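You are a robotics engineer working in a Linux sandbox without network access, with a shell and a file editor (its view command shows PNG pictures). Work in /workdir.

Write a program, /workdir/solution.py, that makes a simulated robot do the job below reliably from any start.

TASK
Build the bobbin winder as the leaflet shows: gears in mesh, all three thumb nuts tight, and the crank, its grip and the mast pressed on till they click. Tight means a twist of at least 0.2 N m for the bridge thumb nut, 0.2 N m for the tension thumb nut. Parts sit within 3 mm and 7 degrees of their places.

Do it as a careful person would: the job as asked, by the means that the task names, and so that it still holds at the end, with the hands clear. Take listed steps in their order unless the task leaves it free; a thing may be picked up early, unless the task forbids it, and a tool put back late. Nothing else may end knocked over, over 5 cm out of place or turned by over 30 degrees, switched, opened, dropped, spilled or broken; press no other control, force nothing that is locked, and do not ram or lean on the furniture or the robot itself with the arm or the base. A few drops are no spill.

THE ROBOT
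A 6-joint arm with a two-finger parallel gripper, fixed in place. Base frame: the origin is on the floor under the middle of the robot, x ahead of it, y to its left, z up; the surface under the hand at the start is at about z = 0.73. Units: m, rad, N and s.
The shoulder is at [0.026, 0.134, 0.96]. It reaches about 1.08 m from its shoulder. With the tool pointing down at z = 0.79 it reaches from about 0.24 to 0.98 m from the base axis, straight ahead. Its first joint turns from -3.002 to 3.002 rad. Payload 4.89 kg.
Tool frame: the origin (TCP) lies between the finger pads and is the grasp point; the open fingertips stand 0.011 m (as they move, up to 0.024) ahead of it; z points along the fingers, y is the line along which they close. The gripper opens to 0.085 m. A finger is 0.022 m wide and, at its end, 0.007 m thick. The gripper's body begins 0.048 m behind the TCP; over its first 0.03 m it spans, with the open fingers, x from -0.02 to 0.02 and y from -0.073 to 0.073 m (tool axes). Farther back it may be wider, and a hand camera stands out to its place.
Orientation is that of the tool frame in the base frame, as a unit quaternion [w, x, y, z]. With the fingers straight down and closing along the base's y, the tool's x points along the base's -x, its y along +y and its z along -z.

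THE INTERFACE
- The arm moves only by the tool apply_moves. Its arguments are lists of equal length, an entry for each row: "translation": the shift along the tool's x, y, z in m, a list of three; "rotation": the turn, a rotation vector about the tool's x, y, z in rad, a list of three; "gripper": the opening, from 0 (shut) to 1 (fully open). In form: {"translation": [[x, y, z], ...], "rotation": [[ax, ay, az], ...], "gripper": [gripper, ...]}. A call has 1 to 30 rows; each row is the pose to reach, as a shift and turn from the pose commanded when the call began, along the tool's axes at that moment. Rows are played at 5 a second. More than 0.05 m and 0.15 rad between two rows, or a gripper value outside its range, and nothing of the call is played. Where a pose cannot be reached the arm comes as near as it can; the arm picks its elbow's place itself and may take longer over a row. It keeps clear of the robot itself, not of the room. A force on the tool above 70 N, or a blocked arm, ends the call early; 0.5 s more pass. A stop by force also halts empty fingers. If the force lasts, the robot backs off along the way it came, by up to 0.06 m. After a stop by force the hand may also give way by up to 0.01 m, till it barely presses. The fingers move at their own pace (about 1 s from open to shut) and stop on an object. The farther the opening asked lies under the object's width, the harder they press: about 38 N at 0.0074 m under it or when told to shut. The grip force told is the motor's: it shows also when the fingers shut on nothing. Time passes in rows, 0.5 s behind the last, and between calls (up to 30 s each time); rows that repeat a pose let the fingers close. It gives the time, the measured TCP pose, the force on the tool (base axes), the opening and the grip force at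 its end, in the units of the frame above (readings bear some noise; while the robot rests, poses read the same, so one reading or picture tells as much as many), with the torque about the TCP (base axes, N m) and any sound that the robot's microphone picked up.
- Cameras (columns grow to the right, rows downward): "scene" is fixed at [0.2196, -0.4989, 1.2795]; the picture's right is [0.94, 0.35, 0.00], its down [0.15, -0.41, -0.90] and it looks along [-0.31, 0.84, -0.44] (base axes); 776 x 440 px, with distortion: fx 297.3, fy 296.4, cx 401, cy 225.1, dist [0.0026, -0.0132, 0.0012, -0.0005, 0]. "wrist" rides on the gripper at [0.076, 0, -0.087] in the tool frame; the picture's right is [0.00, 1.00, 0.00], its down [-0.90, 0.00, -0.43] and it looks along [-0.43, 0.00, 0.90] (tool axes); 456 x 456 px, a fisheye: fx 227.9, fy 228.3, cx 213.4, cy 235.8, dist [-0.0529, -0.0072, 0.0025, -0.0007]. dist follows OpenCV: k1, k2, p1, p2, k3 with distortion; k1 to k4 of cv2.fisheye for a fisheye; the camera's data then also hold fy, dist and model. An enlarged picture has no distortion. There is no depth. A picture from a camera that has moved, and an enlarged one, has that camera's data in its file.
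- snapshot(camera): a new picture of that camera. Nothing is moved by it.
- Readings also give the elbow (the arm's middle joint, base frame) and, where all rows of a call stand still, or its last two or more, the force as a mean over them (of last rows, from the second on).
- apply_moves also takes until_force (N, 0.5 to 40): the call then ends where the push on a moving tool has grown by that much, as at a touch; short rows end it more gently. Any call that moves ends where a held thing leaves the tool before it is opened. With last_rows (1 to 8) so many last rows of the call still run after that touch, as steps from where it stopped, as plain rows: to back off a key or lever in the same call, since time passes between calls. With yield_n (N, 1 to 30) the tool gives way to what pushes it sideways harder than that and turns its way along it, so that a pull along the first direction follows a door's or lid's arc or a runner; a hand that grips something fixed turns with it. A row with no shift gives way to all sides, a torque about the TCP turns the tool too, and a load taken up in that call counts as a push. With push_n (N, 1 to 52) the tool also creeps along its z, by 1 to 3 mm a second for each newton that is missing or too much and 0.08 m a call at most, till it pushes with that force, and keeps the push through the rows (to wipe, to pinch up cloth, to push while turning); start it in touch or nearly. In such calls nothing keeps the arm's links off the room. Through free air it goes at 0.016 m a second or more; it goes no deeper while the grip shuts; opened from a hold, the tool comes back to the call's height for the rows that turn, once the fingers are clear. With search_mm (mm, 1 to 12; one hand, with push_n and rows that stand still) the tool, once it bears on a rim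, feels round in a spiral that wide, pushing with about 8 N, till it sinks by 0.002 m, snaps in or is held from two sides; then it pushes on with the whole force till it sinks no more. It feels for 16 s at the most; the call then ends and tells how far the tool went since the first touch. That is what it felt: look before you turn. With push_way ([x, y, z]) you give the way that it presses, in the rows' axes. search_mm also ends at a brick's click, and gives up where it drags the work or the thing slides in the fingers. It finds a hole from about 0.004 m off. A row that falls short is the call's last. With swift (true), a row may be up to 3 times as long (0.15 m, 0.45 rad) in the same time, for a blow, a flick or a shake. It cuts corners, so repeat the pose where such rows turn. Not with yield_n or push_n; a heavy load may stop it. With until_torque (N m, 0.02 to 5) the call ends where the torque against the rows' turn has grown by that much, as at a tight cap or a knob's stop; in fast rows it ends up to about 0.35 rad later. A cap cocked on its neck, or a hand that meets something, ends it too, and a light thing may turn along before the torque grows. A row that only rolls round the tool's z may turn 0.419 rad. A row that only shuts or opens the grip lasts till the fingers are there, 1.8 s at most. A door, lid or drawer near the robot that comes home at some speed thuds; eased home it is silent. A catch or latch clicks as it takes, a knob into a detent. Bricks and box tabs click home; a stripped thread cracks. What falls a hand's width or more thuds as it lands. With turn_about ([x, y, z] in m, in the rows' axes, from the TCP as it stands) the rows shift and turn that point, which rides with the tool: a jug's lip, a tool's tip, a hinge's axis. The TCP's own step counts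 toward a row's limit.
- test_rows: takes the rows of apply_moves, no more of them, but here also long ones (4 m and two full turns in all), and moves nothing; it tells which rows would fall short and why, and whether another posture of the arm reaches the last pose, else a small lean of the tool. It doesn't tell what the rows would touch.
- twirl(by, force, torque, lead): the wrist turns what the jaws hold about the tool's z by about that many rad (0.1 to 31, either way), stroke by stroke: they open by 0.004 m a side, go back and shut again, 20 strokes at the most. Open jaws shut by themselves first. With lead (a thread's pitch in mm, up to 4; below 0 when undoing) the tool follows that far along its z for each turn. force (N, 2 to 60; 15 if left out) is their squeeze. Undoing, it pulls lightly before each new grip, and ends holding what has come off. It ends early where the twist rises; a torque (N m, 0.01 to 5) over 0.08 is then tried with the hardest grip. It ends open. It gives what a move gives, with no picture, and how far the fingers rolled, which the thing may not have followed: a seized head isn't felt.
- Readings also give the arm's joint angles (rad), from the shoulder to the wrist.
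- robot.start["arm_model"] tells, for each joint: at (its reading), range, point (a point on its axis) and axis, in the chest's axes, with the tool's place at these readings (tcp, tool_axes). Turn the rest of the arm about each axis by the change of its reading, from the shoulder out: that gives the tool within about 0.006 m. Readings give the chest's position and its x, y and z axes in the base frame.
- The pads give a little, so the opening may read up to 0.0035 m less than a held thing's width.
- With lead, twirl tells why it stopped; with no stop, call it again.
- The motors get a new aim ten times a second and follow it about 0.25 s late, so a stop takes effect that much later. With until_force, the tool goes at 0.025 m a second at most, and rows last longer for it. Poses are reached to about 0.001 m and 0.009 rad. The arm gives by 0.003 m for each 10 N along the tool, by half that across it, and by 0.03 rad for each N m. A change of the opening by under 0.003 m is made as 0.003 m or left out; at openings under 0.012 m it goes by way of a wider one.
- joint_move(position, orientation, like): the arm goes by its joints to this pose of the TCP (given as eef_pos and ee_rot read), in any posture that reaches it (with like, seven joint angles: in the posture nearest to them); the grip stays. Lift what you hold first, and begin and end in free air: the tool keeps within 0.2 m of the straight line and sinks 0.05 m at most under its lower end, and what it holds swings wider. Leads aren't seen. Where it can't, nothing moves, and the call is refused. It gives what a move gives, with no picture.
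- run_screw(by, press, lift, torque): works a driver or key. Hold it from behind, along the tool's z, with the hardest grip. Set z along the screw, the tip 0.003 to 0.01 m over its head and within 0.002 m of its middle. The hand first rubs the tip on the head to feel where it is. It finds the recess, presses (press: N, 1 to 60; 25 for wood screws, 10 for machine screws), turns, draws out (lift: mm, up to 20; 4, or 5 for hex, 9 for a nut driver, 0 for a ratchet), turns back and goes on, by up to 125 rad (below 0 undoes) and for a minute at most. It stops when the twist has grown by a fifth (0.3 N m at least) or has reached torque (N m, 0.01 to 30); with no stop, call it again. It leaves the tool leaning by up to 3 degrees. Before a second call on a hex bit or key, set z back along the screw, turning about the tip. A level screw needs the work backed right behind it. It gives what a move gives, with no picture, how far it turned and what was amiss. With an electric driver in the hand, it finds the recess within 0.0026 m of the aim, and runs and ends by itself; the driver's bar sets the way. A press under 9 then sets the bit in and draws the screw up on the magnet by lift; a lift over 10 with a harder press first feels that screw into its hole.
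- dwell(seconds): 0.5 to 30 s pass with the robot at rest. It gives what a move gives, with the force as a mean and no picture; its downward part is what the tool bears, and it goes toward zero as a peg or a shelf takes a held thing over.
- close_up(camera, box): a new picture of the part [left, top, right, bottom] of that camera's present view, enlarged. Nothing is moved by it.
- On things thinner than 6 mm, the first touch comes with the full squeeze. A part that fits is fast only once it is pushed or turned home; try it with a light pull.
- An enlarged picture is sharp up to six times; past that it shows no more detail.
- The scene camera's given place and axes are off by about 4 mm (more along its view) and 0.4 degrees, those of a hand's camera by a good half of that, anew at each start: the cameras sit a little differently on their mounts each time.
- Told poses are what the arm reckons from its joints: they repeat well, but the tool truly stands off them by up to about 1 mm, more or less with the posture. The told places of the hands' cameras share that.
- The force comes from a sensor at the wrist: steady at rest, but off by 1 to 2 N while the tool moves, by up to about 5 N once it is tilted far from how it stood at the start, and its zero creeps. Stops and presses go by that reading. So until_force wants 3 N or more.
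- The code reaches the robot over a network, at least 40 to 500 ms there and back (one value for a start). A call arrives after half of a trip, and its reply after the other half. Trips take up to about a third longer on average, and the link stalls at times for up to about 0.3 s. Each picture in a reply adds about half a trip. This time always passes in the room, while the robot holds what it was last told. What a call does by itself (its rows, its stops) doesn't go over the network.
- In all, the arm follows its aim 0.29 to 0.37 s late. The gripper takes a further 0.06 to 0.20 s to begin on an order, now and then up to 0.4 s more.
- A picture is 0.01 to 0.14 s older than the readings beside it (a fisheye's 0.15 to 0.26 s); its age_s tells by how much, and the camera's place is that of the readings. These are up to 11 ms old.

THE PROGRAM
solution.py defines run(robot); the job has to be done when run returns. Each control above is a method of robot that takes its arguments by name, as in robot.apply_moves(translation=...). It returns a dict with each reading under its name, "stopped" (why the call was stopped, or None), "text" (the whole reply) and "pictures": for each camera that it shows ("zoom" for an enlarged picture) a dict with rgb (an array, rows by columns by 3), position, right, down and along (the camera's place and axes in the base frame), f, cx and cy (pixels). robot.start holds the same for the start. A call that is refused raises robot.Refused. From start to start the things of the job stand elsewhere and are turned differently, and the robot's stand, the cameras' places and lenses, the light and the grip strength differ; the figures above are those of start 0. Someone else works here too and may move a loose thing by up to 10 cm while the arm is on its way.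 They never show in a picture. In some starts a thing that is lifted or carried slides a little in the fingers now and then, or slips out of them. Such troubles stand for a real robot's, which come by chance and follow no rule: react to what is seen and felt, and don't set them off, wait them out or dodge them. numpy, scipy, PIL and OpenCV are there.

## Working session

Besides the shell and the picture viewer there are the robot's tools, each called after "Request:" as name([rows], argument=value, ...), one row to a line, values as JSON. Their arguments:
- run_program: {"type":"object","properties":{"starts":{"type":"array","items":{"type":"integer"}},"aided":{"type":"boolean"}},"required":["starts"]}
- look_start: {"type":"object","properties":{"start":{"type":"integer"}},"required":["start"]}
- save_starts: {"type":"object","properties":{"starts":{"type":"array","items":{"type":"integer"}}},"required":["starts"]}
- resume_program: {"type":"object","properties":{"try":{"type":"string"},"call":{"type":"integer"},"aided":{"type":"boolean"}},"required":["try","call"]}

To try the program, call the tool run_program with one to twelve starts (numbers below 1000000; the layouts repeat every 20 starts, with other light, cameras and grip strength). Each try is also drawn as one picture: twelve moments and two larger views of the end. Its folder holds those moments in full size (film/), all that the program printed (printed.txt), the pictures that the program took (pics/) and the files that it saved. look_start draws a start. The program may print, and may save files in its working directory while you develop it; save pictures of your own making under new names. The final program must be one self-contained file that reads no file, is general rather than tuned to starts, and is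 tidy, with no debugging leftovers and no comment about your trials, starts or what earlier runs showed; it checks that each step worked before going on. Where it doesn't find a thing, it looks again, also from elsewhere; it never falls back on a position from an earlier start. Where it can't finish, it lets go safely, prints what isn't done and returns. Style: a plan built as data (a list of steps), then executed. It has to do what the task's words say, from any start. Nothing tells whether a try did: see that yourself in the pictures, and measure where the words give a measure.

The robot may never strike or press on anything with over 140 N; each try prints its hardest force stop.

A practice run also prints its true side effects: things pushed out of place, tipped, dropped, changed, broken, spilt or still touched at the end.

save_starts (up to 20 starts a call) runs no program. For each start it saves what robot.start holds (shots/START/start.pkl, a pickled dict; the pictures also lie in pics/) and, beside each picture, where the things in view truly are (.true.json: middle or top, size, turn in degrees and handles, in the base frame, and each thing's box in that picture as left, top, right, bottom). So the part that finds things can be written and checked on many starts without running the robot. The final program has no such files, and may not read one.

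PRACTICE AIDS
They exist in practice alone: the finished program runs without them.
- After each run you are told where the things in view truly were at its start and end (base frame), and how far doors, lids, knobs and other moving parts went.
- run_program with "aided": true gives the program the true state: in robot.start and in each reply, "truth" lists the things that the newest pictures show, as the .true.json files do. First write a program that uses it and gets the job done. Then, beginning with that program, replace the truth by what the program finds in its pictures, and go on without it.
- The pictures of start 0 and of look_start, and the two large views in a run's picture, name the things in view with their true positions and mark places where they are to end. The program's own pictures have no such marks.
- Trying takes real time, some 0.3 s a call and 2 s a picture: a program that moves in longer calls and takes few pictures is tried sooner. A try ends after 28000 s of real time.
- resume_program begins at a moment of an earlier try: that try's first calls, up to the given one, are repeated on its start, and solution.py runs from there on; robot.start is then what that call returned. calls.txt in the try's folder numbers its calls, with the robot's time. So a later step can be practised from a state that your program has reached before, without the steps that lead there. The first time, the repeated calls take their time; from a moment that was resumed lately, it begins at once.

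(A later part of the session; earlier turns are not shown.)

```bash
cd /workdir && cat dev/build.py
```

```text
# ----------------------------------------------------------------------------- the plan

@dataclass(frozen=True)
class Step:
    """One part and its place on a host: the base or an earlier step's part (mm, in the host's frame)."""
    name: str
    kind: Kind
    host: str
    place: tuple
    rise: float             # how far above its place the part begins to go over something
    finish: str = 'set'     # 'set', 'screw' or 'press'
    yaw: float = 0.0        # in the base's frame
    play: float = 0.0       # how far its place may move when the host turns


def on_post(name, kind, post, z, finish='set', yaw=0.0):
    x, y, height = POSTS[post][:3]
    return Step(name, kind, 'base', (x, y, z), height - z, finish, yaw)


PLAN = [
    on_post('spindle gear', SPINDLE_GEAR, 'spindle', 0.5),
    on_post('large gear', LARGE_GEAR, 'large', 0.5),
    on_post('middle gear', MIDDLE_GEAR, 'middle', 0.5, yaw=np.pi / 18),
    on_post('left spacer', SPACER, 'left stud', 0),
    on_post('right spacer', SPACER, 'right stud', 0),
    Step('bridge', BRIDGE, 'base', (39, 0, 14), 36),
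    on_post('left thumb nut', BLACK_NUT, 'left stud', 20, 'screw'),
    on_post('right thumb nut', BLACK_NUT, 'right stud', 20, 'screw'),
    Step('crank', CRANK, 'large gear', (0, 0, 40), 9, 'press'),
    Step('crank grip', GRIP, 'crank', (THROW, 0, 14), 13, 'press', play=4),
    on_post('felt', FELT, 'tension', 10),
    on_post('lower disc', DISC, 'tension', 14),
    on_post('upper disc', DISC, 'tension', 18.3),
    on_post('spring', SPRING, 'tension', 22.5),
    on_post('tension thumb nut', BRASS_NUT, 'tension', 37.5, 'screw'),
    on_post('cone holder', HOLDER, 'cone', 0),
    Step('thread cone', CONE, 'cone holder', (0, 0, 4), 28),
    Step('bobbin', BOBBIN, 'spindle gear', (0, 0, 21.5), 16),
    on_post('thread mast', MAST, 'mast', 0, 'press'),
]
SHORT = {'set': 1.8 * MM, 'screw': 8 * MM, 'press': 4 * MM}     # how far above its place a part may stop at first
SEATED = 2.4 * MM
THREAD_PITCH, TWIST, PRESS = 1.0, 0.3, 50                       # mm, N m, N
ATTEMPTS = 8


# ----------------------------------------------------------------------------- the builder

TRAVEL_ROOM = 0.014
APPROACH = 0.035
LEVEL = np.radians(5)
GRID = np.radians(15)
# how far a pose may be off when it is fitted to a picture: three shifts (m) and three turns (rad)
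STANDING = np.array([2, 2, 0.02, 1, 1, 50]) * MM
LEANING = np.array([2, 2, 3, 100, 100, 50]) * MM
GRIPPED = np.array([1, 1, 0.02, 2, 2, 50]) * MM
SLID = np.array([0.15, 1, 4, 5, 50, 50]) * MM
ON_POST = np.array([0.1, 0.1, 3, 5, 5, 50]) * MM


@dataclass
class Grasp:
    hold: Pose      # the part's pose in the tool's frame
    width: float    # of the part between the fingers
    gap: float      # the opening with which they come and go
    cost: float


def crowding(clearances):
    """A cost for coming close to things; infinite for touching one."""
    if clearances.min() < 0.3 * MM:
        return np.inf
    return float((np.exp(-clearances / (4 * MM)) + 2 * np.exp(-clearances / MM)).sum())


def approach(tool, length=APPROACH):
    return [tool.shifted(-tool.axis * back) for back in np.arange(0, length + MM, 0.005)]


def standoff(kind):
    """How far back from its grasp the fingertips are well clear of a part."""
    _, z, depth, _ = kind.hold
    return (kind.size[2] - z + depth) * MM + 0.018


def apart(a, b):
    """How far two poses differ (m), a turn counting by what it does to a point 0.1 m off."""
    return np.linalg.norm(a.p - b.p) + 0.1 * np.linalg.norm(turn_vector(a.R.T @ b.R))


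def resting(kind, hold, width):
    """The most upright axes with which a part, held so, can be put on a flat top without the hand touching it."""
    hand, tool = hand_balls(width + 0.01), hold.inverse()
    axes = turn(np.outer(np.linspace(0, 1, 25), turn_vector(swing(tool.axis, -EZ))))
    ups = axes[:, 2].T
    room = (tool.at(hand[:, :3]) @ ups - hand[:, 3:]).min(0) - (kind.shape.hull @ ups).min(0)
    return axes[np.argmax(room >= min(-2 * MM, room[-1]))]


def jaws_on(kind, tips):
    """The fingertips' pose in a part's frame, centred on it, and the width that they find there; None if in doubt."""
    x, y, z = tips.local(kind.shape.surface).T
    inside, usual = np.minimum(11.5 * MM - np.abs(x), -z), kind.hold[3] * MM
    near, firm = y[inside > -MM], y[inside > 2.5 * MM]
    if not len(near) or z[inside > -MM].min() < -0.062 or np.ptp(near) > FULL_GAP - 0.012:
        return None
    if abs(np.ptp(near) - usual) < 1.2 * MM:
        return tips, usual
    if len(firm) and np.ptp(near) - np.ptp(firm) < 1.5 * MM:
        return tips @ Pose(EY * (near.min() + near.max()) / 2), np.ptp(near)
    return None


@cache
def pinches(kind, yaw, pitch):
    """The tool's poses in a part's frame as it comes in this way: each with the part's width, how shallow it is, and a cost."""
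    x, z, depth, usual = np.array(kind.hold) * MM
    overlap, found = min(8 * MM, kind.size[2] * MM - z + depth), []
    for shallow, offset in product(np.arange(-3 * MM * (abs(pitch) > 0.6), depth + 3.4 * MM, 1.5 * MM), (0, -5 * MM, 5 * MM)):
        tips = Pose((x, 0, z), hand_axes(yaw, pitch)) @ Pose((offset, 0, depth - shallow))
        tips, width = (jaws_on(kind, tips) or (None, 0)) if pitch or yaw % np.pi else (tips, usual)
        if tips:
            tool = tips @ Pose(-tip_reach(width) * EZ)
            tilt = Pose(R=resting(kind, tool.inverse(), width)).tilt
            cost = 8 * tilt + 5 * max(0, abs(pitch) - tilt - 1) + 2.4 * max(shallow, 0) / overlap + 120 * abs(offset)
            found.append((tool, width, shallow - depth, cost))
    return found


def grasps(part, roll):
    """The ways to take hold of a part; leaning, shallow and off-centre ones cost more, as do those that leave it tilted."""
    kind, pose = part.kind, part.pose
    if kind.period > np.pi:
        pivot = Pose(np.array([kind.hold[0], 0, kind.hold[1]]) * MM)
        levelled = pivot @ Pose(R=pose.R.T @ turn(EZ * pose.yaw)) @ pivot.inverse()
        frames = [Pose(), levelled] if LEVEL < pose.tilt < 0.7 else [Pose()]
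        sides = product(frames, np.arange(0, 4, 2 if pose.tilt < 0.4 else 1) * np.pi / 2)
    else:
        first = bearing(pose.R[2]) if pose.tilt > LEVEL else -pose.yaw
        sides = [(upright((0, 0, 0), first + i * GRID), 0) for i in range(24)]
    for (frame, yaw), pitch in product(sides, np.radians(np.arange(-168, 169, 12))):
        axes = frame.R @ hand_axes(yaw, pitch)
        world = Pose(part.middle, pose.R @ axes)
        lean = np.pi - world.tilt
        if lean < 0.9:
            cost = (lean + 2 * abs(world.R[2, 1]) + 0.08 * abs(wrist_roll(world) - roll)
                    + (2 + 0.3 * abs(pitch)) * (axes[2, 2] > -0.999))
            for (tool, width, short, awkward), room in product(pinches(kind, yaw, pitch), (10 * MM, 5 * MM)):
                if short < 0.6 * MM + 3 * MM * lean:
                    yield Grasp((frame @ tool).inverse(), width, width + room, cost + awkward + 0.4 * (room < 10 * MM))


def fingertips(tool, gap):
    return tool.at([(0, side * (gap / 2 + 4 * MM), tip_reach(gap)) for side in (-1, 1)])


def wiggle(tool, pivot, radius, sway):
    """Rows that shake the tool round its pose, sideways and about the upright through a point."""
    phases = np.linspace(0, 1, ROWS)
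    turned_tools = swivelled(tool, pivot, sway * np.sin(4 * np.pi * phases))
    return [turned_tool.shifted(radius * np.sin(np.pi * phase) ** 2 * heading(7.4 * np.pi * phase))
            for turned_tool, phase in zip(turned_tools, phases)]


class Builder:
    def __init__(self, robot):
        self.arm = Arm(robot)
        self.bench = None
        self.held = None        # the part in the fingers, with its pose in the tool's frame
        self.wanted = []
        self.last_seen = {}
        self.mishaps = np.zeros((0, 3))     # where the fingertips failed to take or to bring a part

    # ------------------------------------------------------------------------- getting about

    def clearances(self, tools, gap, without=None, held=None):
        hand = hand_balls(gap)
        if held:
            hull = held.pose.at(held.kind.shape.hull)
            hand = np.vstack([hand, np.c_[hull, np.zeros(len(hull))]])
        cloud = [np.c_[tool.at(hand[:, :3]), hand[:, 3]] for tool in tools]
        return self.bench.clearances(np.vstack(cloud + [Posture(t.p, t.axis).balls for t in tools]), without)

    def free_height(self, tool, z, gap):
        """The lowest height from z up at which the hand, with what it holds, has room to travel."""
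        while z < 1.08:
            over = Pose((*tool.p[:2], z), tool.R)
            lack = TRAVEL_ROOM - min(self.clearances([over], g, held=self.held).min() for g in {self.arm.gap, gap} - {None})
            if lack < 0:
                break
            z += lack + 0.003
        return z

    def travel(self, goal, gap=None):
        """Goes across to the goal, no higher than the things on the way call for."""
        start = self.arm.pose
        count = 3 + int(np.linalg.norm(goal.p - start.p) / 0.015 + abs(wrist_roll(goal) - wrist_roll(start)) / 0.15)
        way = between(start, goal, np.linspace(0, 1, count))
        low = min(start.p[2], goal.p[2])
        heights = np.array([self.free_height(tool, low, gap) for tool in way])
        heights[[0, -1]] = np.maximum(heights[[0, -1]], (start.p[2], goal.p[2]))
        heights = np.minimum(np.maximum.accumulate(heights), np.maximum.accumulate(heights[::-1])[::-1])
        steps = np.abs(np.subtract.outer(np.arange(count), np.arange(count)))
        heights = (heights - 0.012 * np.clip(steps - 2, 0, None)).max(1)
        way = [Pose((*tool.p[:2], z), tool.R) for tool, z in zip(way, heights)]
        self.arm.follow(straight(start, way[0]), way, straight(way[-1], goal), gap=gap)

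    def stand_over(self, point, height, yaw):
        """Brings the camera as nearly over a point, and the hand as near to this yaw, as it can."""
        gap = self.arm.gap_order if self.held else FULL_GAP
        inward = unit((SHOULDER - point) * (1, 1, 0))
        options = [(pull * 30 + rise * 10 + abs(off), pull, rise, off) for pull in np.arange(0, 0.3, 0.03)
                   for rise in np.arange(0, 0.2, 0.03) for off in np.arange(-5, 7) * np.pi / 6]
        for _, pull, rise, off in sorted(options):
            axes = hand_axes(yaw + off)
            tool = Pose(point + pull * inward + (height + rise) * EZ - axes @ CAMERA_MOUNT.p, axes)
            if self.bench.admits(tool) and self.clearances([tool], gap, held=self.held).min() > TRAVEL_ROOM:
                return self.travel(tool, gap)
        raise Trouble('there is no place to look from')

    def stand_beside(self, part):
        """Brings the camera to where it sees a part aslant, from another side than before."""
        yaw = bearing(-self.arm.pose.R[:, 0]) + 2.1
        self.stand_over(part.pose.p - 0.07 * heading(yaw), 0.13 + part.radius, yaw)

    def screens(self, without=None):
        tool = self.arm.pose
        return (self.bench.assembly(without) + [part.body for part in self.bench.loose if part is not without]
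                + [(finger_screen(self.arm.gap), tool)] + ([(self.held.kind.shape, tool @ self.held.pose)] if self.held else []))

    # ------------------------------------------------------------------------- taking stock

    def survey(self):
        arm = self.arm
        yaw = np.pi / 4
        high = Pose(heading(yaw) * 0.55 + 1.25 * EZ, hand_axes(yaw))
        arm.move(Pose((*arm.pose.p[:2], 1.1), arm.pose.R), high, gap=FULL_GAP)
        picture = arm.robot.snapshot(camera='wrist')['pictures']['wrist']

        def overview():
            view = View(picture, told_pose(picture), arm.balance)
            return TopView([view], heading(yaw) * 0.636 + TRAY_Z * EZ, 0.7, 0.0025, yaw - np.pi / 2)
        arm.balance = white_balance(overview())
        self.bench = Bench(overview())
        self.find_base()
        self.calibrate()
        tops = []
        for i, tray in enumerate(self.bench.trays):
            tops.append(self.scan(tray.pose.p + 0.03 * self.bench.frame.R[:, 0]))
            self.bench.trays[i] = Tray(tops[-1], patches(opened(BLUE.mask(tops[-1].image), 5))[0])
        self.bench.take_stock(tops, self.wanted)
        self.search(self.bench.frame.p, self.wanted)

    def search(self, near, kinds, least=FAIR):
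        """Looks over the bench, from this point outwards, till it has seen the parts of these kinds so well."""
        bench = self.bench
        stations = [bench.front.at((x, y, 0)) for x in (0.15, 0.36) for y in np.linspace(-1, 1, 4) * (bench.spread + 0.12)]
        for centre in [near] + sorted(stations, key=lambda centre: np.linalg.norm(centre - near)):
            if all(len(bench.stock(kind, least)) >= self.wanted.count(kind) for kind in kinds):
                return
            top = self.scan(centre * (1, 1, 0) + TRAY_Z * EZ)
            bench.review(top)
            bench.take_stock([top], self.wanted)

    def scan(self, centre):
        self.stand_over(centre, 0.42, self.bench.frame.yaw)
        return self.arm.scan(centre * (1, 1, 0) + PLATE_Z * EZ, 0.24, 3)

    def find_base(self):
        """Finds the base from above; while its posts are bare, they tell which end is which."""
        arm, bench = self.arm, self.bench
        self.stand_over(bench.base.p, 0.36, bench.frame.yaw)
        plate = bench.find_plate(arm.scan(bench.base.p, 0.28, 1))
        yaw = bench.base.yaw + wrap(plate.yaw - bench.base.yaw, np.pi)
        view = arm.look(plate.p, 0.17)
        fits = []
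        for end in (0,) if bench.mounted else (0, np.pi):
            tries = [slide_search(BASE, upright(plate.p, yaw + end + off), view, (EX, EY), 0.025)
                     for off in np.radians(np.arange(-6, 6.1, 1))]
            pose = refine(BASE, max(tries, key=lambda t: t[0])[1], [view], np.array([0.005, 0.005, 0, 0, 0, 0.03]),
                          reaches=(4, 2, 1.5, 1))
            marks = slide_search(POST_SET, pose, view, (EX, EY), 0.004)
            fits.append((marks[0], pose))
        bench.base = max(fits, key=lambda fit: fit[0])[1]
        if bench.mounted:
            self.fit_base(view, 0.01)

    def check_base(self):
        """Finds the base anew, in case it has moved."""
        before = self.bench.base
        self.find_base()
        if apart(before, self.bench.base) < 0.002:
            self.bench.base = before

    def calibrate(self):
        bench, arm = self.bench, self.arm
        views, poses = [], []
        for roll, over, spots in ((0, -1, (-0.085, 0)), (1.3, 1, (0, 0.098)), (2.6, -1, (-0.085, 0)),
                                  (0, 1, (0, 0.098)), (-1.3, -1, (-0.085, 0)), (-2.6, 1, (0, 0.098))):
            tool = Posture(bench.base.at([0.06 * over, 0, 0.16]), -EZ).tool(roll)
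            self.travel(tool.shifted(-0.03 * tool.R[:, 0]))
            for x in spots:
                view = arm.look(bench.base.at([x, 0, 0.02]), 0.065)
                screens = [(finger_screen(arm.gap), arm.pose)]
< truncated lines 308-493 >
...self.arm, self.bench, self.held
        hull = rest.at(held.kind.shape.hull[::3]) * (1, 1, 0)
        plan = np.vstack([hull + 0.011 * ring * heading(a) for ring in (1, 2) for a in np.arange(6) * np.pi / 3])
        rim = cv2.convexHull(plan[:, :2].astype(np.float32))[::2, 0]
        cloud = np.vstack([plan + z * EZ for z in (0.004, 0.012)])
        square = Pose((0, 0, rest.at(held.kind.shape.hull)[:, 2].max() + tip_reach(gap)), STRAIGHT_DOWN)
        shunned = np.vstack([self.mishaps, arm.pose.at(held.middle)])[:, :2]
        spots = [bench.front.at((x, y, 0)) for x in np.arange(0.06, 0.4, 0.02) for y in np.arange(-0.56, 0.57, 0.02)]
        for spot in sorted(spots, key=lambda spot: np.linalg.norm(spot - arm.pose.p) + 2 * max(0, np.hypot(*spot[:2]) - 0.75)):
            spot[2] = bench.floor(spot) or np.inf
            if (spot[2] > TRAY_Z or bench.clearances(np.array([(*spot + 0.004 * EZ, 0)])).min() < 3.5 * MM
                    or cdist([spot[:2]], shunned).min() < 0.05):
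                continue
            options = []
            for yaw in np.arange(12) * np.pi / 6:
                place = upright(spot, bench.frame.yaw + yaw)
                tool = place @ rest @ held.pose.inverse()
                if (bench.admits(tool, tool.shifted(0.1 * EZ - APPROACH * tool.axis), (place @ square).shifted(0.1 * EZ))
                        and bench.clearances(np.c_[place.at(cloud), 0 * cloud[:, 0]]).min() > 3.5 * MM
                        and all(bench.floor(place.at((*corner, 0))) == spot[2] for corner in rim)):
                    room = self.clearances(approach(tool.shifted(4 * MM * EZ)) + [tool.shifted(0.03 * EZ)], gap)
                    cost = crowding(room) + crowding(self.clearances([(place @ square).shifted(0.006 * EZ)], gap))
                    options.append((cost + 0.1 * abs(wrist_roll(tool) - wrist_roll(arm.pose)), yaw, place @ rest))
            if options and min(options)[0] < 2:
                return min(options)[2]
        raise Trouble(f'there is no free spot for the {held.kind.name}')

    def set_down(self):
        """Puts the held part on a free spot nearby, as upright as the hand's hold allows."""
        arm, held = self.arm, self.held
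        kind, gap = held.kind, arm.holds + 0.01
        axes = resting(kind, held.pose, arm.holds)
        hull = kind.shape.hull @ axes.T
        pose = self.free_place(Pose(-np.r_[hull[:, :2].mean(0), hull[:, 2].min()], axes), gap)
        over = (pose @ held.pose.inverse()).shifted(0.02 * EZ)
        try:
            self.travel(over)
        except Trouble:
            self.mishaps = np.vstack([self.mishaps, pose.p + 0.1 * EZ])
            raise
        arm.feel(over, -0.026 * EZ, 0.0015, 4)
        self.release(gap)
        self.bench.loose.append(Part(kind, pose, SURE))

    def release(self, gap, kind=None):
        kind = kind or self.held.kind
        self.arm.grip(gap)
        self.held = None
        self.arm.move(self.arm.pose.shifted(-self.arm.pose.axis * standoff(kind)))

    def fetch(self, step):
        """Takes a part for this step, upright and square in the fingers; None if there is none about."""
        bench, kind = self.bench, step.kind
        for least in [LIKELY] * 2 + [FAIR] * 8:
            if len(bench.stock(kind)) < self.wanted.count(kind):
                self.search(self.last_seen.get(kind, bench.frame.p), [kind], least)
            if not bench.stock(kind):
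                bench.refuted.clear()
                return None
            part = min(bench.stock(kind), key=lambda part: part.pose.tilt - part.score)
            self.last_seen[kind] = part.middle
            grasp = self.close_in(part, step)
            if grasp is None:
                if part.doubts > 1:
                    bench.loose.remove(part)
                    bench.refuted.append(part)
                continue
            self.pick(part, grasp)
            if part.pose.tilt < LEVEL and grasp.hold.tilt > np.pi - LEVEL:
                return grasp
            self.set_down()
        raise Trouble(f'the {kind.name} cannot be taken up')

    # ------------------------------------------------------------------------- mounting

    def seat(self, step):
        bench = self.bench
        host = Pose() if step.host == 'base' else bench.mounted[step.host].pose
        yaw = wrap(host.yaw, np.pi / 2) if step.kind is CRANK else step.yaw
        return bench.base @ upright(host.at(np.array(step.place) * MM), yaw)

    def fit_base(self, view, sway):
        """Follows the base by its landmarks in a view, then more finely by its posts; tells whether it is lost."""
        bench, lost = self.bench, True
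        for marks, span in ((bench.landmarks(), 0.004), (POST_SET, 0.0015)):
            screens = self.screens()[2:]
            pose = slide_search(marks, bench.base, view, (EX, EY), span, screens)[1]
            pose = refine(marks, pose, [view], np.array([MM, MM, 0, 0, 0, sway]), screens)
            if support(marks, pose, [view], screens) > 0.35:
                bench.base, lost = pose, False
        return lost and len(Trace(view, bench.landmarks(), bench.base, screens).local) > 100

    def sight_base(self, near):
        """Follows the base by what shows round a point; seeks it anew if that is not where it was."""
        arm, bench = self.arm, self.bench
        if self.fit_base(arm.look(near + 0.02 * arm.pose.R[:, 0], 0.09), 0.001):
            here = bench.base.inverse() @ arm.pose
            self.check_base()
            self.travel(bench.base @ here)

    def sight_host(self, step):
        """Measures from above where the part that takes this step's part stands, and how it is turned."""
        arm, bench = self.arm, self.bench
        host = bench.mounted[step.host]
        self.stand_over(self.seat(step).p, 0.15, bearing(-arm.pose.R[:, 0]))
        self.sight_base(self.seat(step).p)
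        kind, pose = host.kind, bench.base @ host.pose
        view = arm.look(Part(kind, pose).middle, host.radius + 0.01)
        screens = self.screens(host)
        turns = np.arange(-12, 13) * 0.035 if kind is CRANK else np.arange(4) * kind.outline_period / 4
        pose = max((slide_search(kind.shape, pose @ upright((0, 0, 0), a), view, (EX, EY), 0.001, screens)
                    for a in turns), key=lambda found: found[0])[1]
        pose = refine(kind.shape, pose, [view], STANDING, screens)
        pose = bench.base.inverse() @ (pose if kind is CRANK else oriented(kind, pose, [view], screens))
        host.pose = upright((*pose.p[:2], host.pose.p[2]), pose.yaw)

    def insert(self, step, angle):
        """Slides the held part over its post; gives how far above its place it stopped."""
        arm = self.arm

        def home():
            return self.seat(step) @ upright((0, 0, 0), angle) @ self.held.pose.inverse()

        def left():
            return arm.pose.p[2] - home().p[2]
        hover = (step.rise + 8) * MM * EZ
        short, astride = SHORT[step.finish], (step.rise - 2.5) * MM
        for attempt in range(3):
            if attempt == 2:
                self.check_base()
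            self.travel(home().shifted(hover))
            self.sight_base(self.seat(step).p)
            self.sight_held()
            arm.feel(home().shifted(hover), -hover - 3 * MM * EZ, 0.0015, 8, yield_n=2)
            if left() > astride:
                arm.push([arm.pose] * 5, 9, search_mm=4)
            if left() < astride:
                break
        else:
            raise Trouble(f'the {step.name} does not go over its post')
        sway = min(step.kind.outline_period / 2, 0.2 if step.kind.period < np.pi else 1.2 / step.kind.size[0]) or 0.1
        for force, radius in ((5, 1.2 * MM), (8, 2 * MM), (20, 0.8 * MM), (35, 0)):
            if left() > short:
                arm.push(wiggle(arm.pose, self.seat(step).p, radius, sway), force)
        return left()

    def point_crank(self, step):
        """Turns the held crank, and the gears with it, till it points along the bridge."""
        seat, gear = self.seat(step), self.bench.mounted[step.host]
        off = wrap(seat.yaw - self.bench.base.yaw)
        if abs(off) > np.radians(2):
            self.arm.follow(swivelled(self.arm.pose, seat.p, np.linspace(0, -off, 12)))
            gear.pose = upright(gear.pose.p, gear.pose.yaw - off)

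    def put_on(self, step, grasp):
        """Brings the held part to its place; gives the turn with which it went on."""
        arm = self.arm
        grasp.hold = self.held.pose
        cost, angle = self.best_placement(step, grasp, wrist_roll(arm.pose))
        if cost == np.inf:
            raise Trouble(f'there is no room to mount the {step.name}')
        arm.sounds.clear()
        try:
            if self.insert(step, angle) < SHORT[step.finish] and step.kind is CRANK:
                self.point_crank(step)
        except Trouble:
            if arm.holds or np.linalg.norm((arm.pose.p - self.seat(step).p)[:2]) > 0.02:
                raise
        self.release(grasp.gap)
        return angle

    def place(self, step):
        """Puts a step's part on its post; one that is nowhere about may have fallen onto it, and is sought there."""
        bench = self.bench
        if step.host != 'base':
            self.sight_host(step)
        grasp = self.fetch(step)
        angle = self.put_on(step, grasp) if grasp else 0.0
        bench.mounted[step.name] = Part(step.kind, bench.base.inverse() @ self.seat(step) @ upright((0, 0, 0), angle))
        self.wanted.remove(step.kind)

    def sight_mounted(self, step):
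        """The best fit of a mounted part along its post."""
        part = self.bench.mounted[step.name]
        kind, seat = part.kind, self.bench.base @ part.pose
        rise = step.rise * MM
        view = self.arm.look(Part(kind, seat).middle + rise / 2 * EZ, part.radius + 0.008 + rise / 3)
        screens = self.screens(part)
        turns = np.arange(-2, 3) * min(kind.outline_period / 5, 0.04) if kind.period else [0]
        if step.play:
            seat = slide_search(kind.shape, seat, view, (EX, EY), step.play * MM, screens)[1]
        fits = []
        for middle, span, odds in ((0, SEATED, 1.0), (rise / 2 + SEATED, rise / 2, 0.8)):
            pose = max((slide_search(kind.shape, seat @ upright(middle * EZ, a), view, [EZ], span, screens) for a in turns),
                       key=lambda found: found[0])[1]
            pose = refine(kind.shape, pose, [view], ON_POST, screens)
            fits.append(Part(kind, pose, odds * likeness(kind, pose, [view], screens)))
        return max(fits, key=lambda fit: fit.score)

    def height(self, step):
        """Looks how far above its place a part sits on its post; one that is not well on it counts as loose again."""
        bench, part = self.bench, self.bench.mounted[step.name]
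        seat = bench.base @ part.pose
        highest = SEATED if step.finish == 'set' else SHORT[step.finish] + 1.5 * MM
        for look in range(3):
            if look == 2:
                self.check_base()
            if look:
                self.stand_beside(Part(step.kind, seat))
                self.sight_base(seat.p)
            seen = self.sight_mounted(step)
            height = seen.pose.p[2] - seat.p[2]
            if seen.score > LIKELY and -SEATED < height < highest:
                part.pose = upright(part.pose.p, seen.pose.yaw - bench.base.yaw)
                return height
        del bench.mounted[step.name]
        self.wanted.append(step.kind)
        self.last_seen[step.kind] = seat.p
        bench.loose += [seen] if seen.score > LIKELY else []
        raise Trouble(f'the {step.name} is not down in its place')

    def screw(self, step, height):
        """Runs a thumb nut down its stud till the twist rises."""
        arm, kind = self.arm, step.kind
        _, z, depth, width = np.array(kind.hold) * MM
        grasp = self.seat(step).p + (z - depth + tip_reach(width) + 1.5 * MM) * EZ
        for _ in range(6):
            arm.move(Posture(grasp + max(height, 0) * EZ, -EZ).tool(wrist_roll(arm.pose)), gap=width + 0.01)
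            arm.take(arm.robot.twirl(by=31, force=15, torque=TWIST, lead=THREAD_PITCH))
            height -= arm.reply['fingers rolled'] / (2 * np.pi) * THREAD_PITCH * MM
            if arm.reply['stopped']:
                break
        tight = 'twist' in (arm.reply['stopped'] or '')
        self.release(width + 0.01, kind)
        return tight

    def press(self, step, height):
        """Presses a part home with the tips of the shut fingers; tells whether it has clicked."""
        arm, kind = self.arm, step.kind
        if not arm.sounds:
            top = self.seat(step).p + (max(height, 0) + kind.crown * MM) * EZ
            over = Posture(top + (tip_reach(0) + 0.008) * EZ, -EZ).tool(wrist_roll(arm.pose))
            back = Pose((*arm.pose.p[:2], max(arm.pose.p[2], over.p[2])), arm.pose.R)
            arm.move(back, over, gap=0)
            arm.grip(0)
            if arm.feel(over, -0.014 * EZ, 0.0015, 4):
                arm.push([arm.pose] * 10, PRESS)
            arm.move(over, back)
            arm.grip(kind.hold[3] * MM + 0.02)
        return bool(arm.sounds)

    def mount(self, step):
        if step.name not in self.bench.mounted:
            self.place(step)
        height = self.height(step)
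        if step.finish != 'set':
            if not getattr(self, step.finish)(step, height):
                raise Trouble(f'the {step.name} is not fast')
            if self.height(step) > SEATED:
                raise Trouble(f'the {step.name} is stuck above its place')

    def recover(self):
        """Gets the hand up and empty."""
        arm = self.arm
        if self.held and not arm.holds:
            self.last_seen[self.held.kind] = arm.pose.p
            self.held = None
        arm.move(arm.pose.shifted(0.03 * EZ))
        if self.held:
            self.set_down()

    def persist(self, name, work):
        """Does a piece of work, anew after each trouble; tells whether it got done."""
        for attempt in range(ATTEMPTS):
            try:
                if attempt:
                    self.recover()
                work()
                return True
            except (Trouble, self.arm.robot.Refused) as trouble:
                print(f'{name}: {trouble}')
        return False

    def withdraw(self):
        self.recover()
        self.arm.move(self.arm.pose.shifted(0.06 * EZ))

    def execute(self, plan):
        """Takes the steps in their order; gives those that are left undone."""
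        left = list(plan)
        self.wanted = [step.kind for step in plan]
        if self.persist('survey', self.survey):
            while left and self.persist(left[0].name, partial(self.mount, left[0])):
                left.pop(0)
        self.persist('withdrawal', self.withdraw)
        return left


def run(robot):
    left = Builder(robot).execute(PLAN)
    print('Not done: ' + ', '.join(step.name for step in left) if left else 'The bobbin winder is built.')
```

```bash
cd /workdir && sed -n 305,496p dev/build.py
```

```text
            for x in spots:
                view = arm.look(bench.base.at([x, 0, 0.02]), 0.065)
                screens = [(finger_screen(arm.gap), arm.pose)]
                pose = slide_search(POST_SET, bench.base, view, (EX, EY), 0.007, screens)[1]
                pose = refine(POST_SET, pose, [view], np.array([0.003, 0.003, 0.003, 0, 0, 0.01]), screens)
                if support(POST_SET, pose, [view], screens) > 0.35:
                    views.append(view)
                    poses.append(pose)
        if len(views) < 5:
            raise Trouble('the posts of the base cannot be made out')
        arm.mount_error, bench.base = calibrate(POST_SET, poses, views, PLATE_Z)

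    # ------------------------------------------------------------------------- picking up

    def placements(self, step, hold):
        """The tool's poses that put a part, held so, in its place."""
        seat = self.seat(step)
        period = step.kind.period or GRID
        turns = np.arange(round(2 * np.pi / period)) * period
        return [(angle, seat @ upright((0, 0, 0), angle) @ hold.inverse()) for angle in turns]

    def best_placement(self, step, grasp, roll):
        best = np.inf, 0
        for angle, tool in sorted(self.placements(step, grasp.hold), key=lambda p: abs(wrist_roll(p[1]) - roll)):
            cost = 0.08 * abs(wrist_roll(tool) - roll)
            if cost < best[0] - 0.1 and self.bench.admits(tool):
                best = min(best, (cost + crowding(self.clearances(approach(tool, 0.02), grasp.gap)), angle))
        return best

    def choose_grasp(self, part, step):
        best = Grasp(None, 0, 0, np.inf)
        for grasp in sorted(grasps(part, wrist_roll(self.arm.pose)), key=lambda grasp: grasp.cost):
            if grasp.cost >= best.cost - 0.3:
                break
            tool = part.pose @ grasp.hold.inverse()
            if self.bench.admits(tool, tool.shifted(0.1 * EZ - APPROACH * tool.axis)):
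                grasp.cost += crowding(self.clearances(approach(tool), grasp.gap, part))
                grasp.cost += 2 * np.exp(-cdist(fingertips(tool, grasp.gap), self.mishaps) / 0.012).sum()
                if part.kind.period > np.pi and grasp.cost < best.cost:
                    grasp.cost += min(3.0, self.best_placement(step, grasp, wrist_roll(tool))[0])
                best = min(best, grasp, key=lambda grasp: grasp.cost)
        return best if best.hold else None

    def locate(self, part):
        """Looks at a loose part from above; gives that view, or None if the part is not there."""
        kind, arm = part.kind, self.arm
        self.stand_over(part.middle, 0.12 + 1.6 * part.radius, bearing(-arm.pose.R[:, 0]))
        top = arm.scan(part.middle, 0.025 + part.radius, 1)
        screens = self.screens(part)
        pose = slide_search(kind.shape, part.pose, top, (EX, EY), 0.005, screens)[1]
        pose = refine(kind.shape, pose, [top], LEANING if pose.tilt > LEVEL else STANDING, screens)
        seen = [Part(kind, pose, likeness(kind, pose, [top], screens))]
        for toppled in (False, True):
            if max(other.score for other in seen) < SURE:
                seen += sightings(kind, top, self.bench, toppled, 2, screens)
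        best = max(seen, key=lambda other: other.score)
        if best.score < LIKELY:
            return None
        part.pose = self.bench.settled(part, oriented(kind, best.pose, [top], screens), top.pose.p)
        return top

    def measure(self, part, top):
        """Adds a look from aside to the one from above; tells whether it bears the part out, unless it is hidden."""
        kind, screens = part.kind, self.screens(part)
        side = self.arm.look(part.middle, 0.012 + part.radius)
        views = [top, side]
        free = slide_search(kind.shape, part.pose, side, [unit(top.pose.p - part.middle)], 0.012, screens)[1]
        free = refine(kind.shape, free, views, LEANING, screens)
        fits = [(free, 0.0)]
        level = self.bench.floor(part.middle) or BENCH_Z
        if min(np.sin(free.tilt), np.sin(part.pose.tilt)) < 0.25:
            stands = [upright((*start.p[:2], z), start.yaw) for start in (part.pose, free)
                      for z in {level, level + REST * MM * (kind.rests is not None)}]
            stands += [Pose((*part.middle[:2], level + kind.size[2] * MM), hand_axes(free.yaw))] * kind.headstand
            stands = [refine(kind.shape, start, views, STANDING, screens) for start in stands]
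            way_up = max(stands, key=lambda pose: support(kind.shape, pose, [side], screens)).axis
            fits += [(pose, 0.08) for pose in stands if pose.axis @ way_up > 0]

        def best():
            poses = [(self.bench.settled(part, pose, top.pose.p), odds) for pose, odds in fits]
            return max(((likeness(kind, pose, views + [side], screens) + odds, pose) for pose, odds in poses),
                       key=lambda fit: fit[0])
        score, pose = best()
        if pose.tilt > LEVEL or likeness(kind, pose, [side], screens) < FAIR:
            fits += [(refine(kind.shape, start, views, LEANING, screens, reaches=(3, 1.5, 0.8, 0.5)), -0.02)
                     for start in alternatives(part, top, side, screens)]
            score, pose = best()
        part.score, part.pose = score, pose
        aside = support(kind.shape, pose, [side], screens) * colouring(kind, pose, views, screens)
        if score > SURE:
            return aside > LIKELY or hidden([part.middle], side.pose.p, screens)[0]
        return min(score, aside) > LIKELY and self.bench.has_room(kind.shape, pose)

    def way_out(self, part):
        """The slide that gives the fingers most room beside a part, without driving it into anything."""
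        hull = part.pose.at(part.kind.shape.hull)
        flanks = np.c_[hull, 0 * hull[:, 0]][hull[:, 2] > hull[:, 2].min() + 3 * MM]
        gap = (part.kind.hold[3] + 10) * MM
        tools = [Pose(part.middle + tip_reach(gap) * EZ, hand_axes(part.pose.yaw + yaw))
                 for yaw in ([0] if part.kind.period > np.pi else np.arange(6) * np.pi / 6)]
        least = np.minimum(self.bench.clearances(flanks, part), 4 * MM) - MM
        best = np.inf, None
        for angle in np.arange(16) * np.pi / 8:
            for length in np.arange(0.008, 0.06, 0.008):
                way = length * heading(angle)
                if (self.bench.clearances(flanks + (*way, 0), part) < least).any() or not self.bench.floor(part.middle + 2 * way):
                    break
                cost = min(np.exp(-self.clearances([tool.shifted(way)], gap, part) / (4 * MM)).sum() for tool in tools)
                best = min(best, (cost + 10 * length, way), key=lambda option: option[0])
        return best[1]

    def drag(self, part):
        """Slides a part that the fingers cannot get at into the open, with their shut tips on top of it."""
        arm, way = self.arm, self.way_out(part)
        heights = part.pose.at(part.kind.shape.hull)[:, 2]
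        posture = Posture(np.r_[part.middle[:2], heights.max() + tip_reach(0) + 0.008], -EZ)
        tools = [posture.tool(roll) for roll in np.arange(-2.5, 2.6, 0.5)] if way is not None else []
        costs = [crowding(self.clearances([tool.shifted(s * way - 0.008 * EZ) for s in (0, 0.5, 1)], 0, part))
                 if self.bench.admits(tool, tool.shifted(way)) else np.inf for tool in tools]
        if min(costs, default=np.inf) < np.inf:
            tool = tools[np.argmin(costs)]
            self.travel(tool, 0)
            arm.grip(0)
            if arm.feel(tool, -(np.ptp(heights) + 0.006) * EZ, 0.002, 4):
                arm.push([arm.pose.shifted(way * share) for share in np.clip(np.linspace(-0.3, 1, 24), 0, 1)], 12)
                part.pose = part.pose.shifted((arm.pose.p - tool.p) * (1, 1, 0))
            arm.move(arm.pose.shifted(0.03 * EZ))

    def close_in(self, part, step):
        """Settles on a grasp, with the hand over it; None if the part is not borne out or cannot be got at."""
        top = self.locate(part)
        for _ in range(3 if top else 0):
            grasp, before = self.choose_grasp(part, step), part.pose
            if grasp:
                tool = part.pose @ grasp.hold.inverse()
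                self.travel(tool.shifted(-tool.axis * standoff(part.kind)), grasp.gap)
            else:
                self.stand_beside(part)
            if not self.measure(part, top):
                break
            if apart(before, part.pose) < 0.005:
                if grasp:
                    return grasp
                self.drag(part)
                break
        part.doubts += 1 if top else 2
        return None

    def pick(self, part, grasp):
        arm, kind = self.arm, part.kind
        tool = part.pose @ grasp.hold.inverse()
        way = tool.axis * standoff(kind)
        if arm.feel(tool.shifted(-way), way, 0.004, 6) or not arm.clasp(grasp.width):
            self.mishaps = np.vstack([self.mishaps, fingertips(tool, grasp.gap)])
            arm.grip(grasp.gap)
            raise Trouble(f'the fingers did not get hold of the {kind.name}')
        self.bench.loose.remove(part)
        if kind.rests and abs(part.pose.p[2] - TRAY_Z - REST * MM) < MM:
            self.bench.rests.append((kind.rests, part.pose))
        self.held = Part(kind, arm.pose.inverse() @ part.pose)
        self.sight_held(lifted=False)
        arm.move(arm.pose.shifted(0.004 * EZ), arm.pose.shifted(0.016 * EZ), rest=0)

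    def sight_held(self, lifted=True):
        """Measures how the part sits in the fingers; once lifted, it may have slid down or turned there."""
        arm, kind = self.arm, self.held.kind
        part = Part(kind, arm.pose @ self.held.pose)
        view = arm.look(part.middle, part.radius + 0.008)
        screens = [(finger_screen(arm.gap), arm.pose)]
        x, y, _ = arm.pose.R.T
        turns = np.arange(-2, 3) * min(kind.outline_period / 5, 0.04) if kind.period else [0]

        def fit(ways, span, tips, slack):
            pinch = Pose(part.pose.at(np.array([kind.hold[0], 0, kind.hold[1]]) * MM))
            starts = [pinch @ Pose(R=turn(y * tip)) @ pinch.inverse() @ part.pose @ upright((0, 0, 0), a)
                      for tip in tips for a in turns]
            pose = max((slide_search(kind.shape, start, view, ways, span, screens) for start in starts),
                       key=lambda found: found[0])[1]
            pose = refine(kind.shape, pose, [view], slack, screens, reaches=(0.8, 0.5, 0.4), axes=arm.pose.R)
            return support(kind.shape, pose, [view], screens), pose
        score, pose = fit((x, y), 0.0007 if lifted else 0.002, [0], GRIPPED)
        if lifted and score < 0.8 * self.held.score:
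            score, pose = max((score + 0.05, pose), fit((EZ, y), 0.008, np.arange(-3, 4) * 0.05, SLID),
                              key=lambda found: found[0])
        self.held = Part(kind, arm.pose.inverse() @ pose, score)

    def free_place(self, rest, gap):
        """A new pose nearby, with room round it, in which the held part can be put down; rest: how, on a floor at 0."""
        arm, bench, held = self.arm, self.bench, self.held
        hull = rest.at(held.kind.shape.hull[::3]) * (1, 1, 0)
        plan = np.vstack([hull + 0.011 * ring * heading(a) for ring in (1, 2) for a in np.arange(6) * np.pi / 3])
        rim = cv2.convexHull(plan[:, :2].astype(np.float32))[::2, 0]
```

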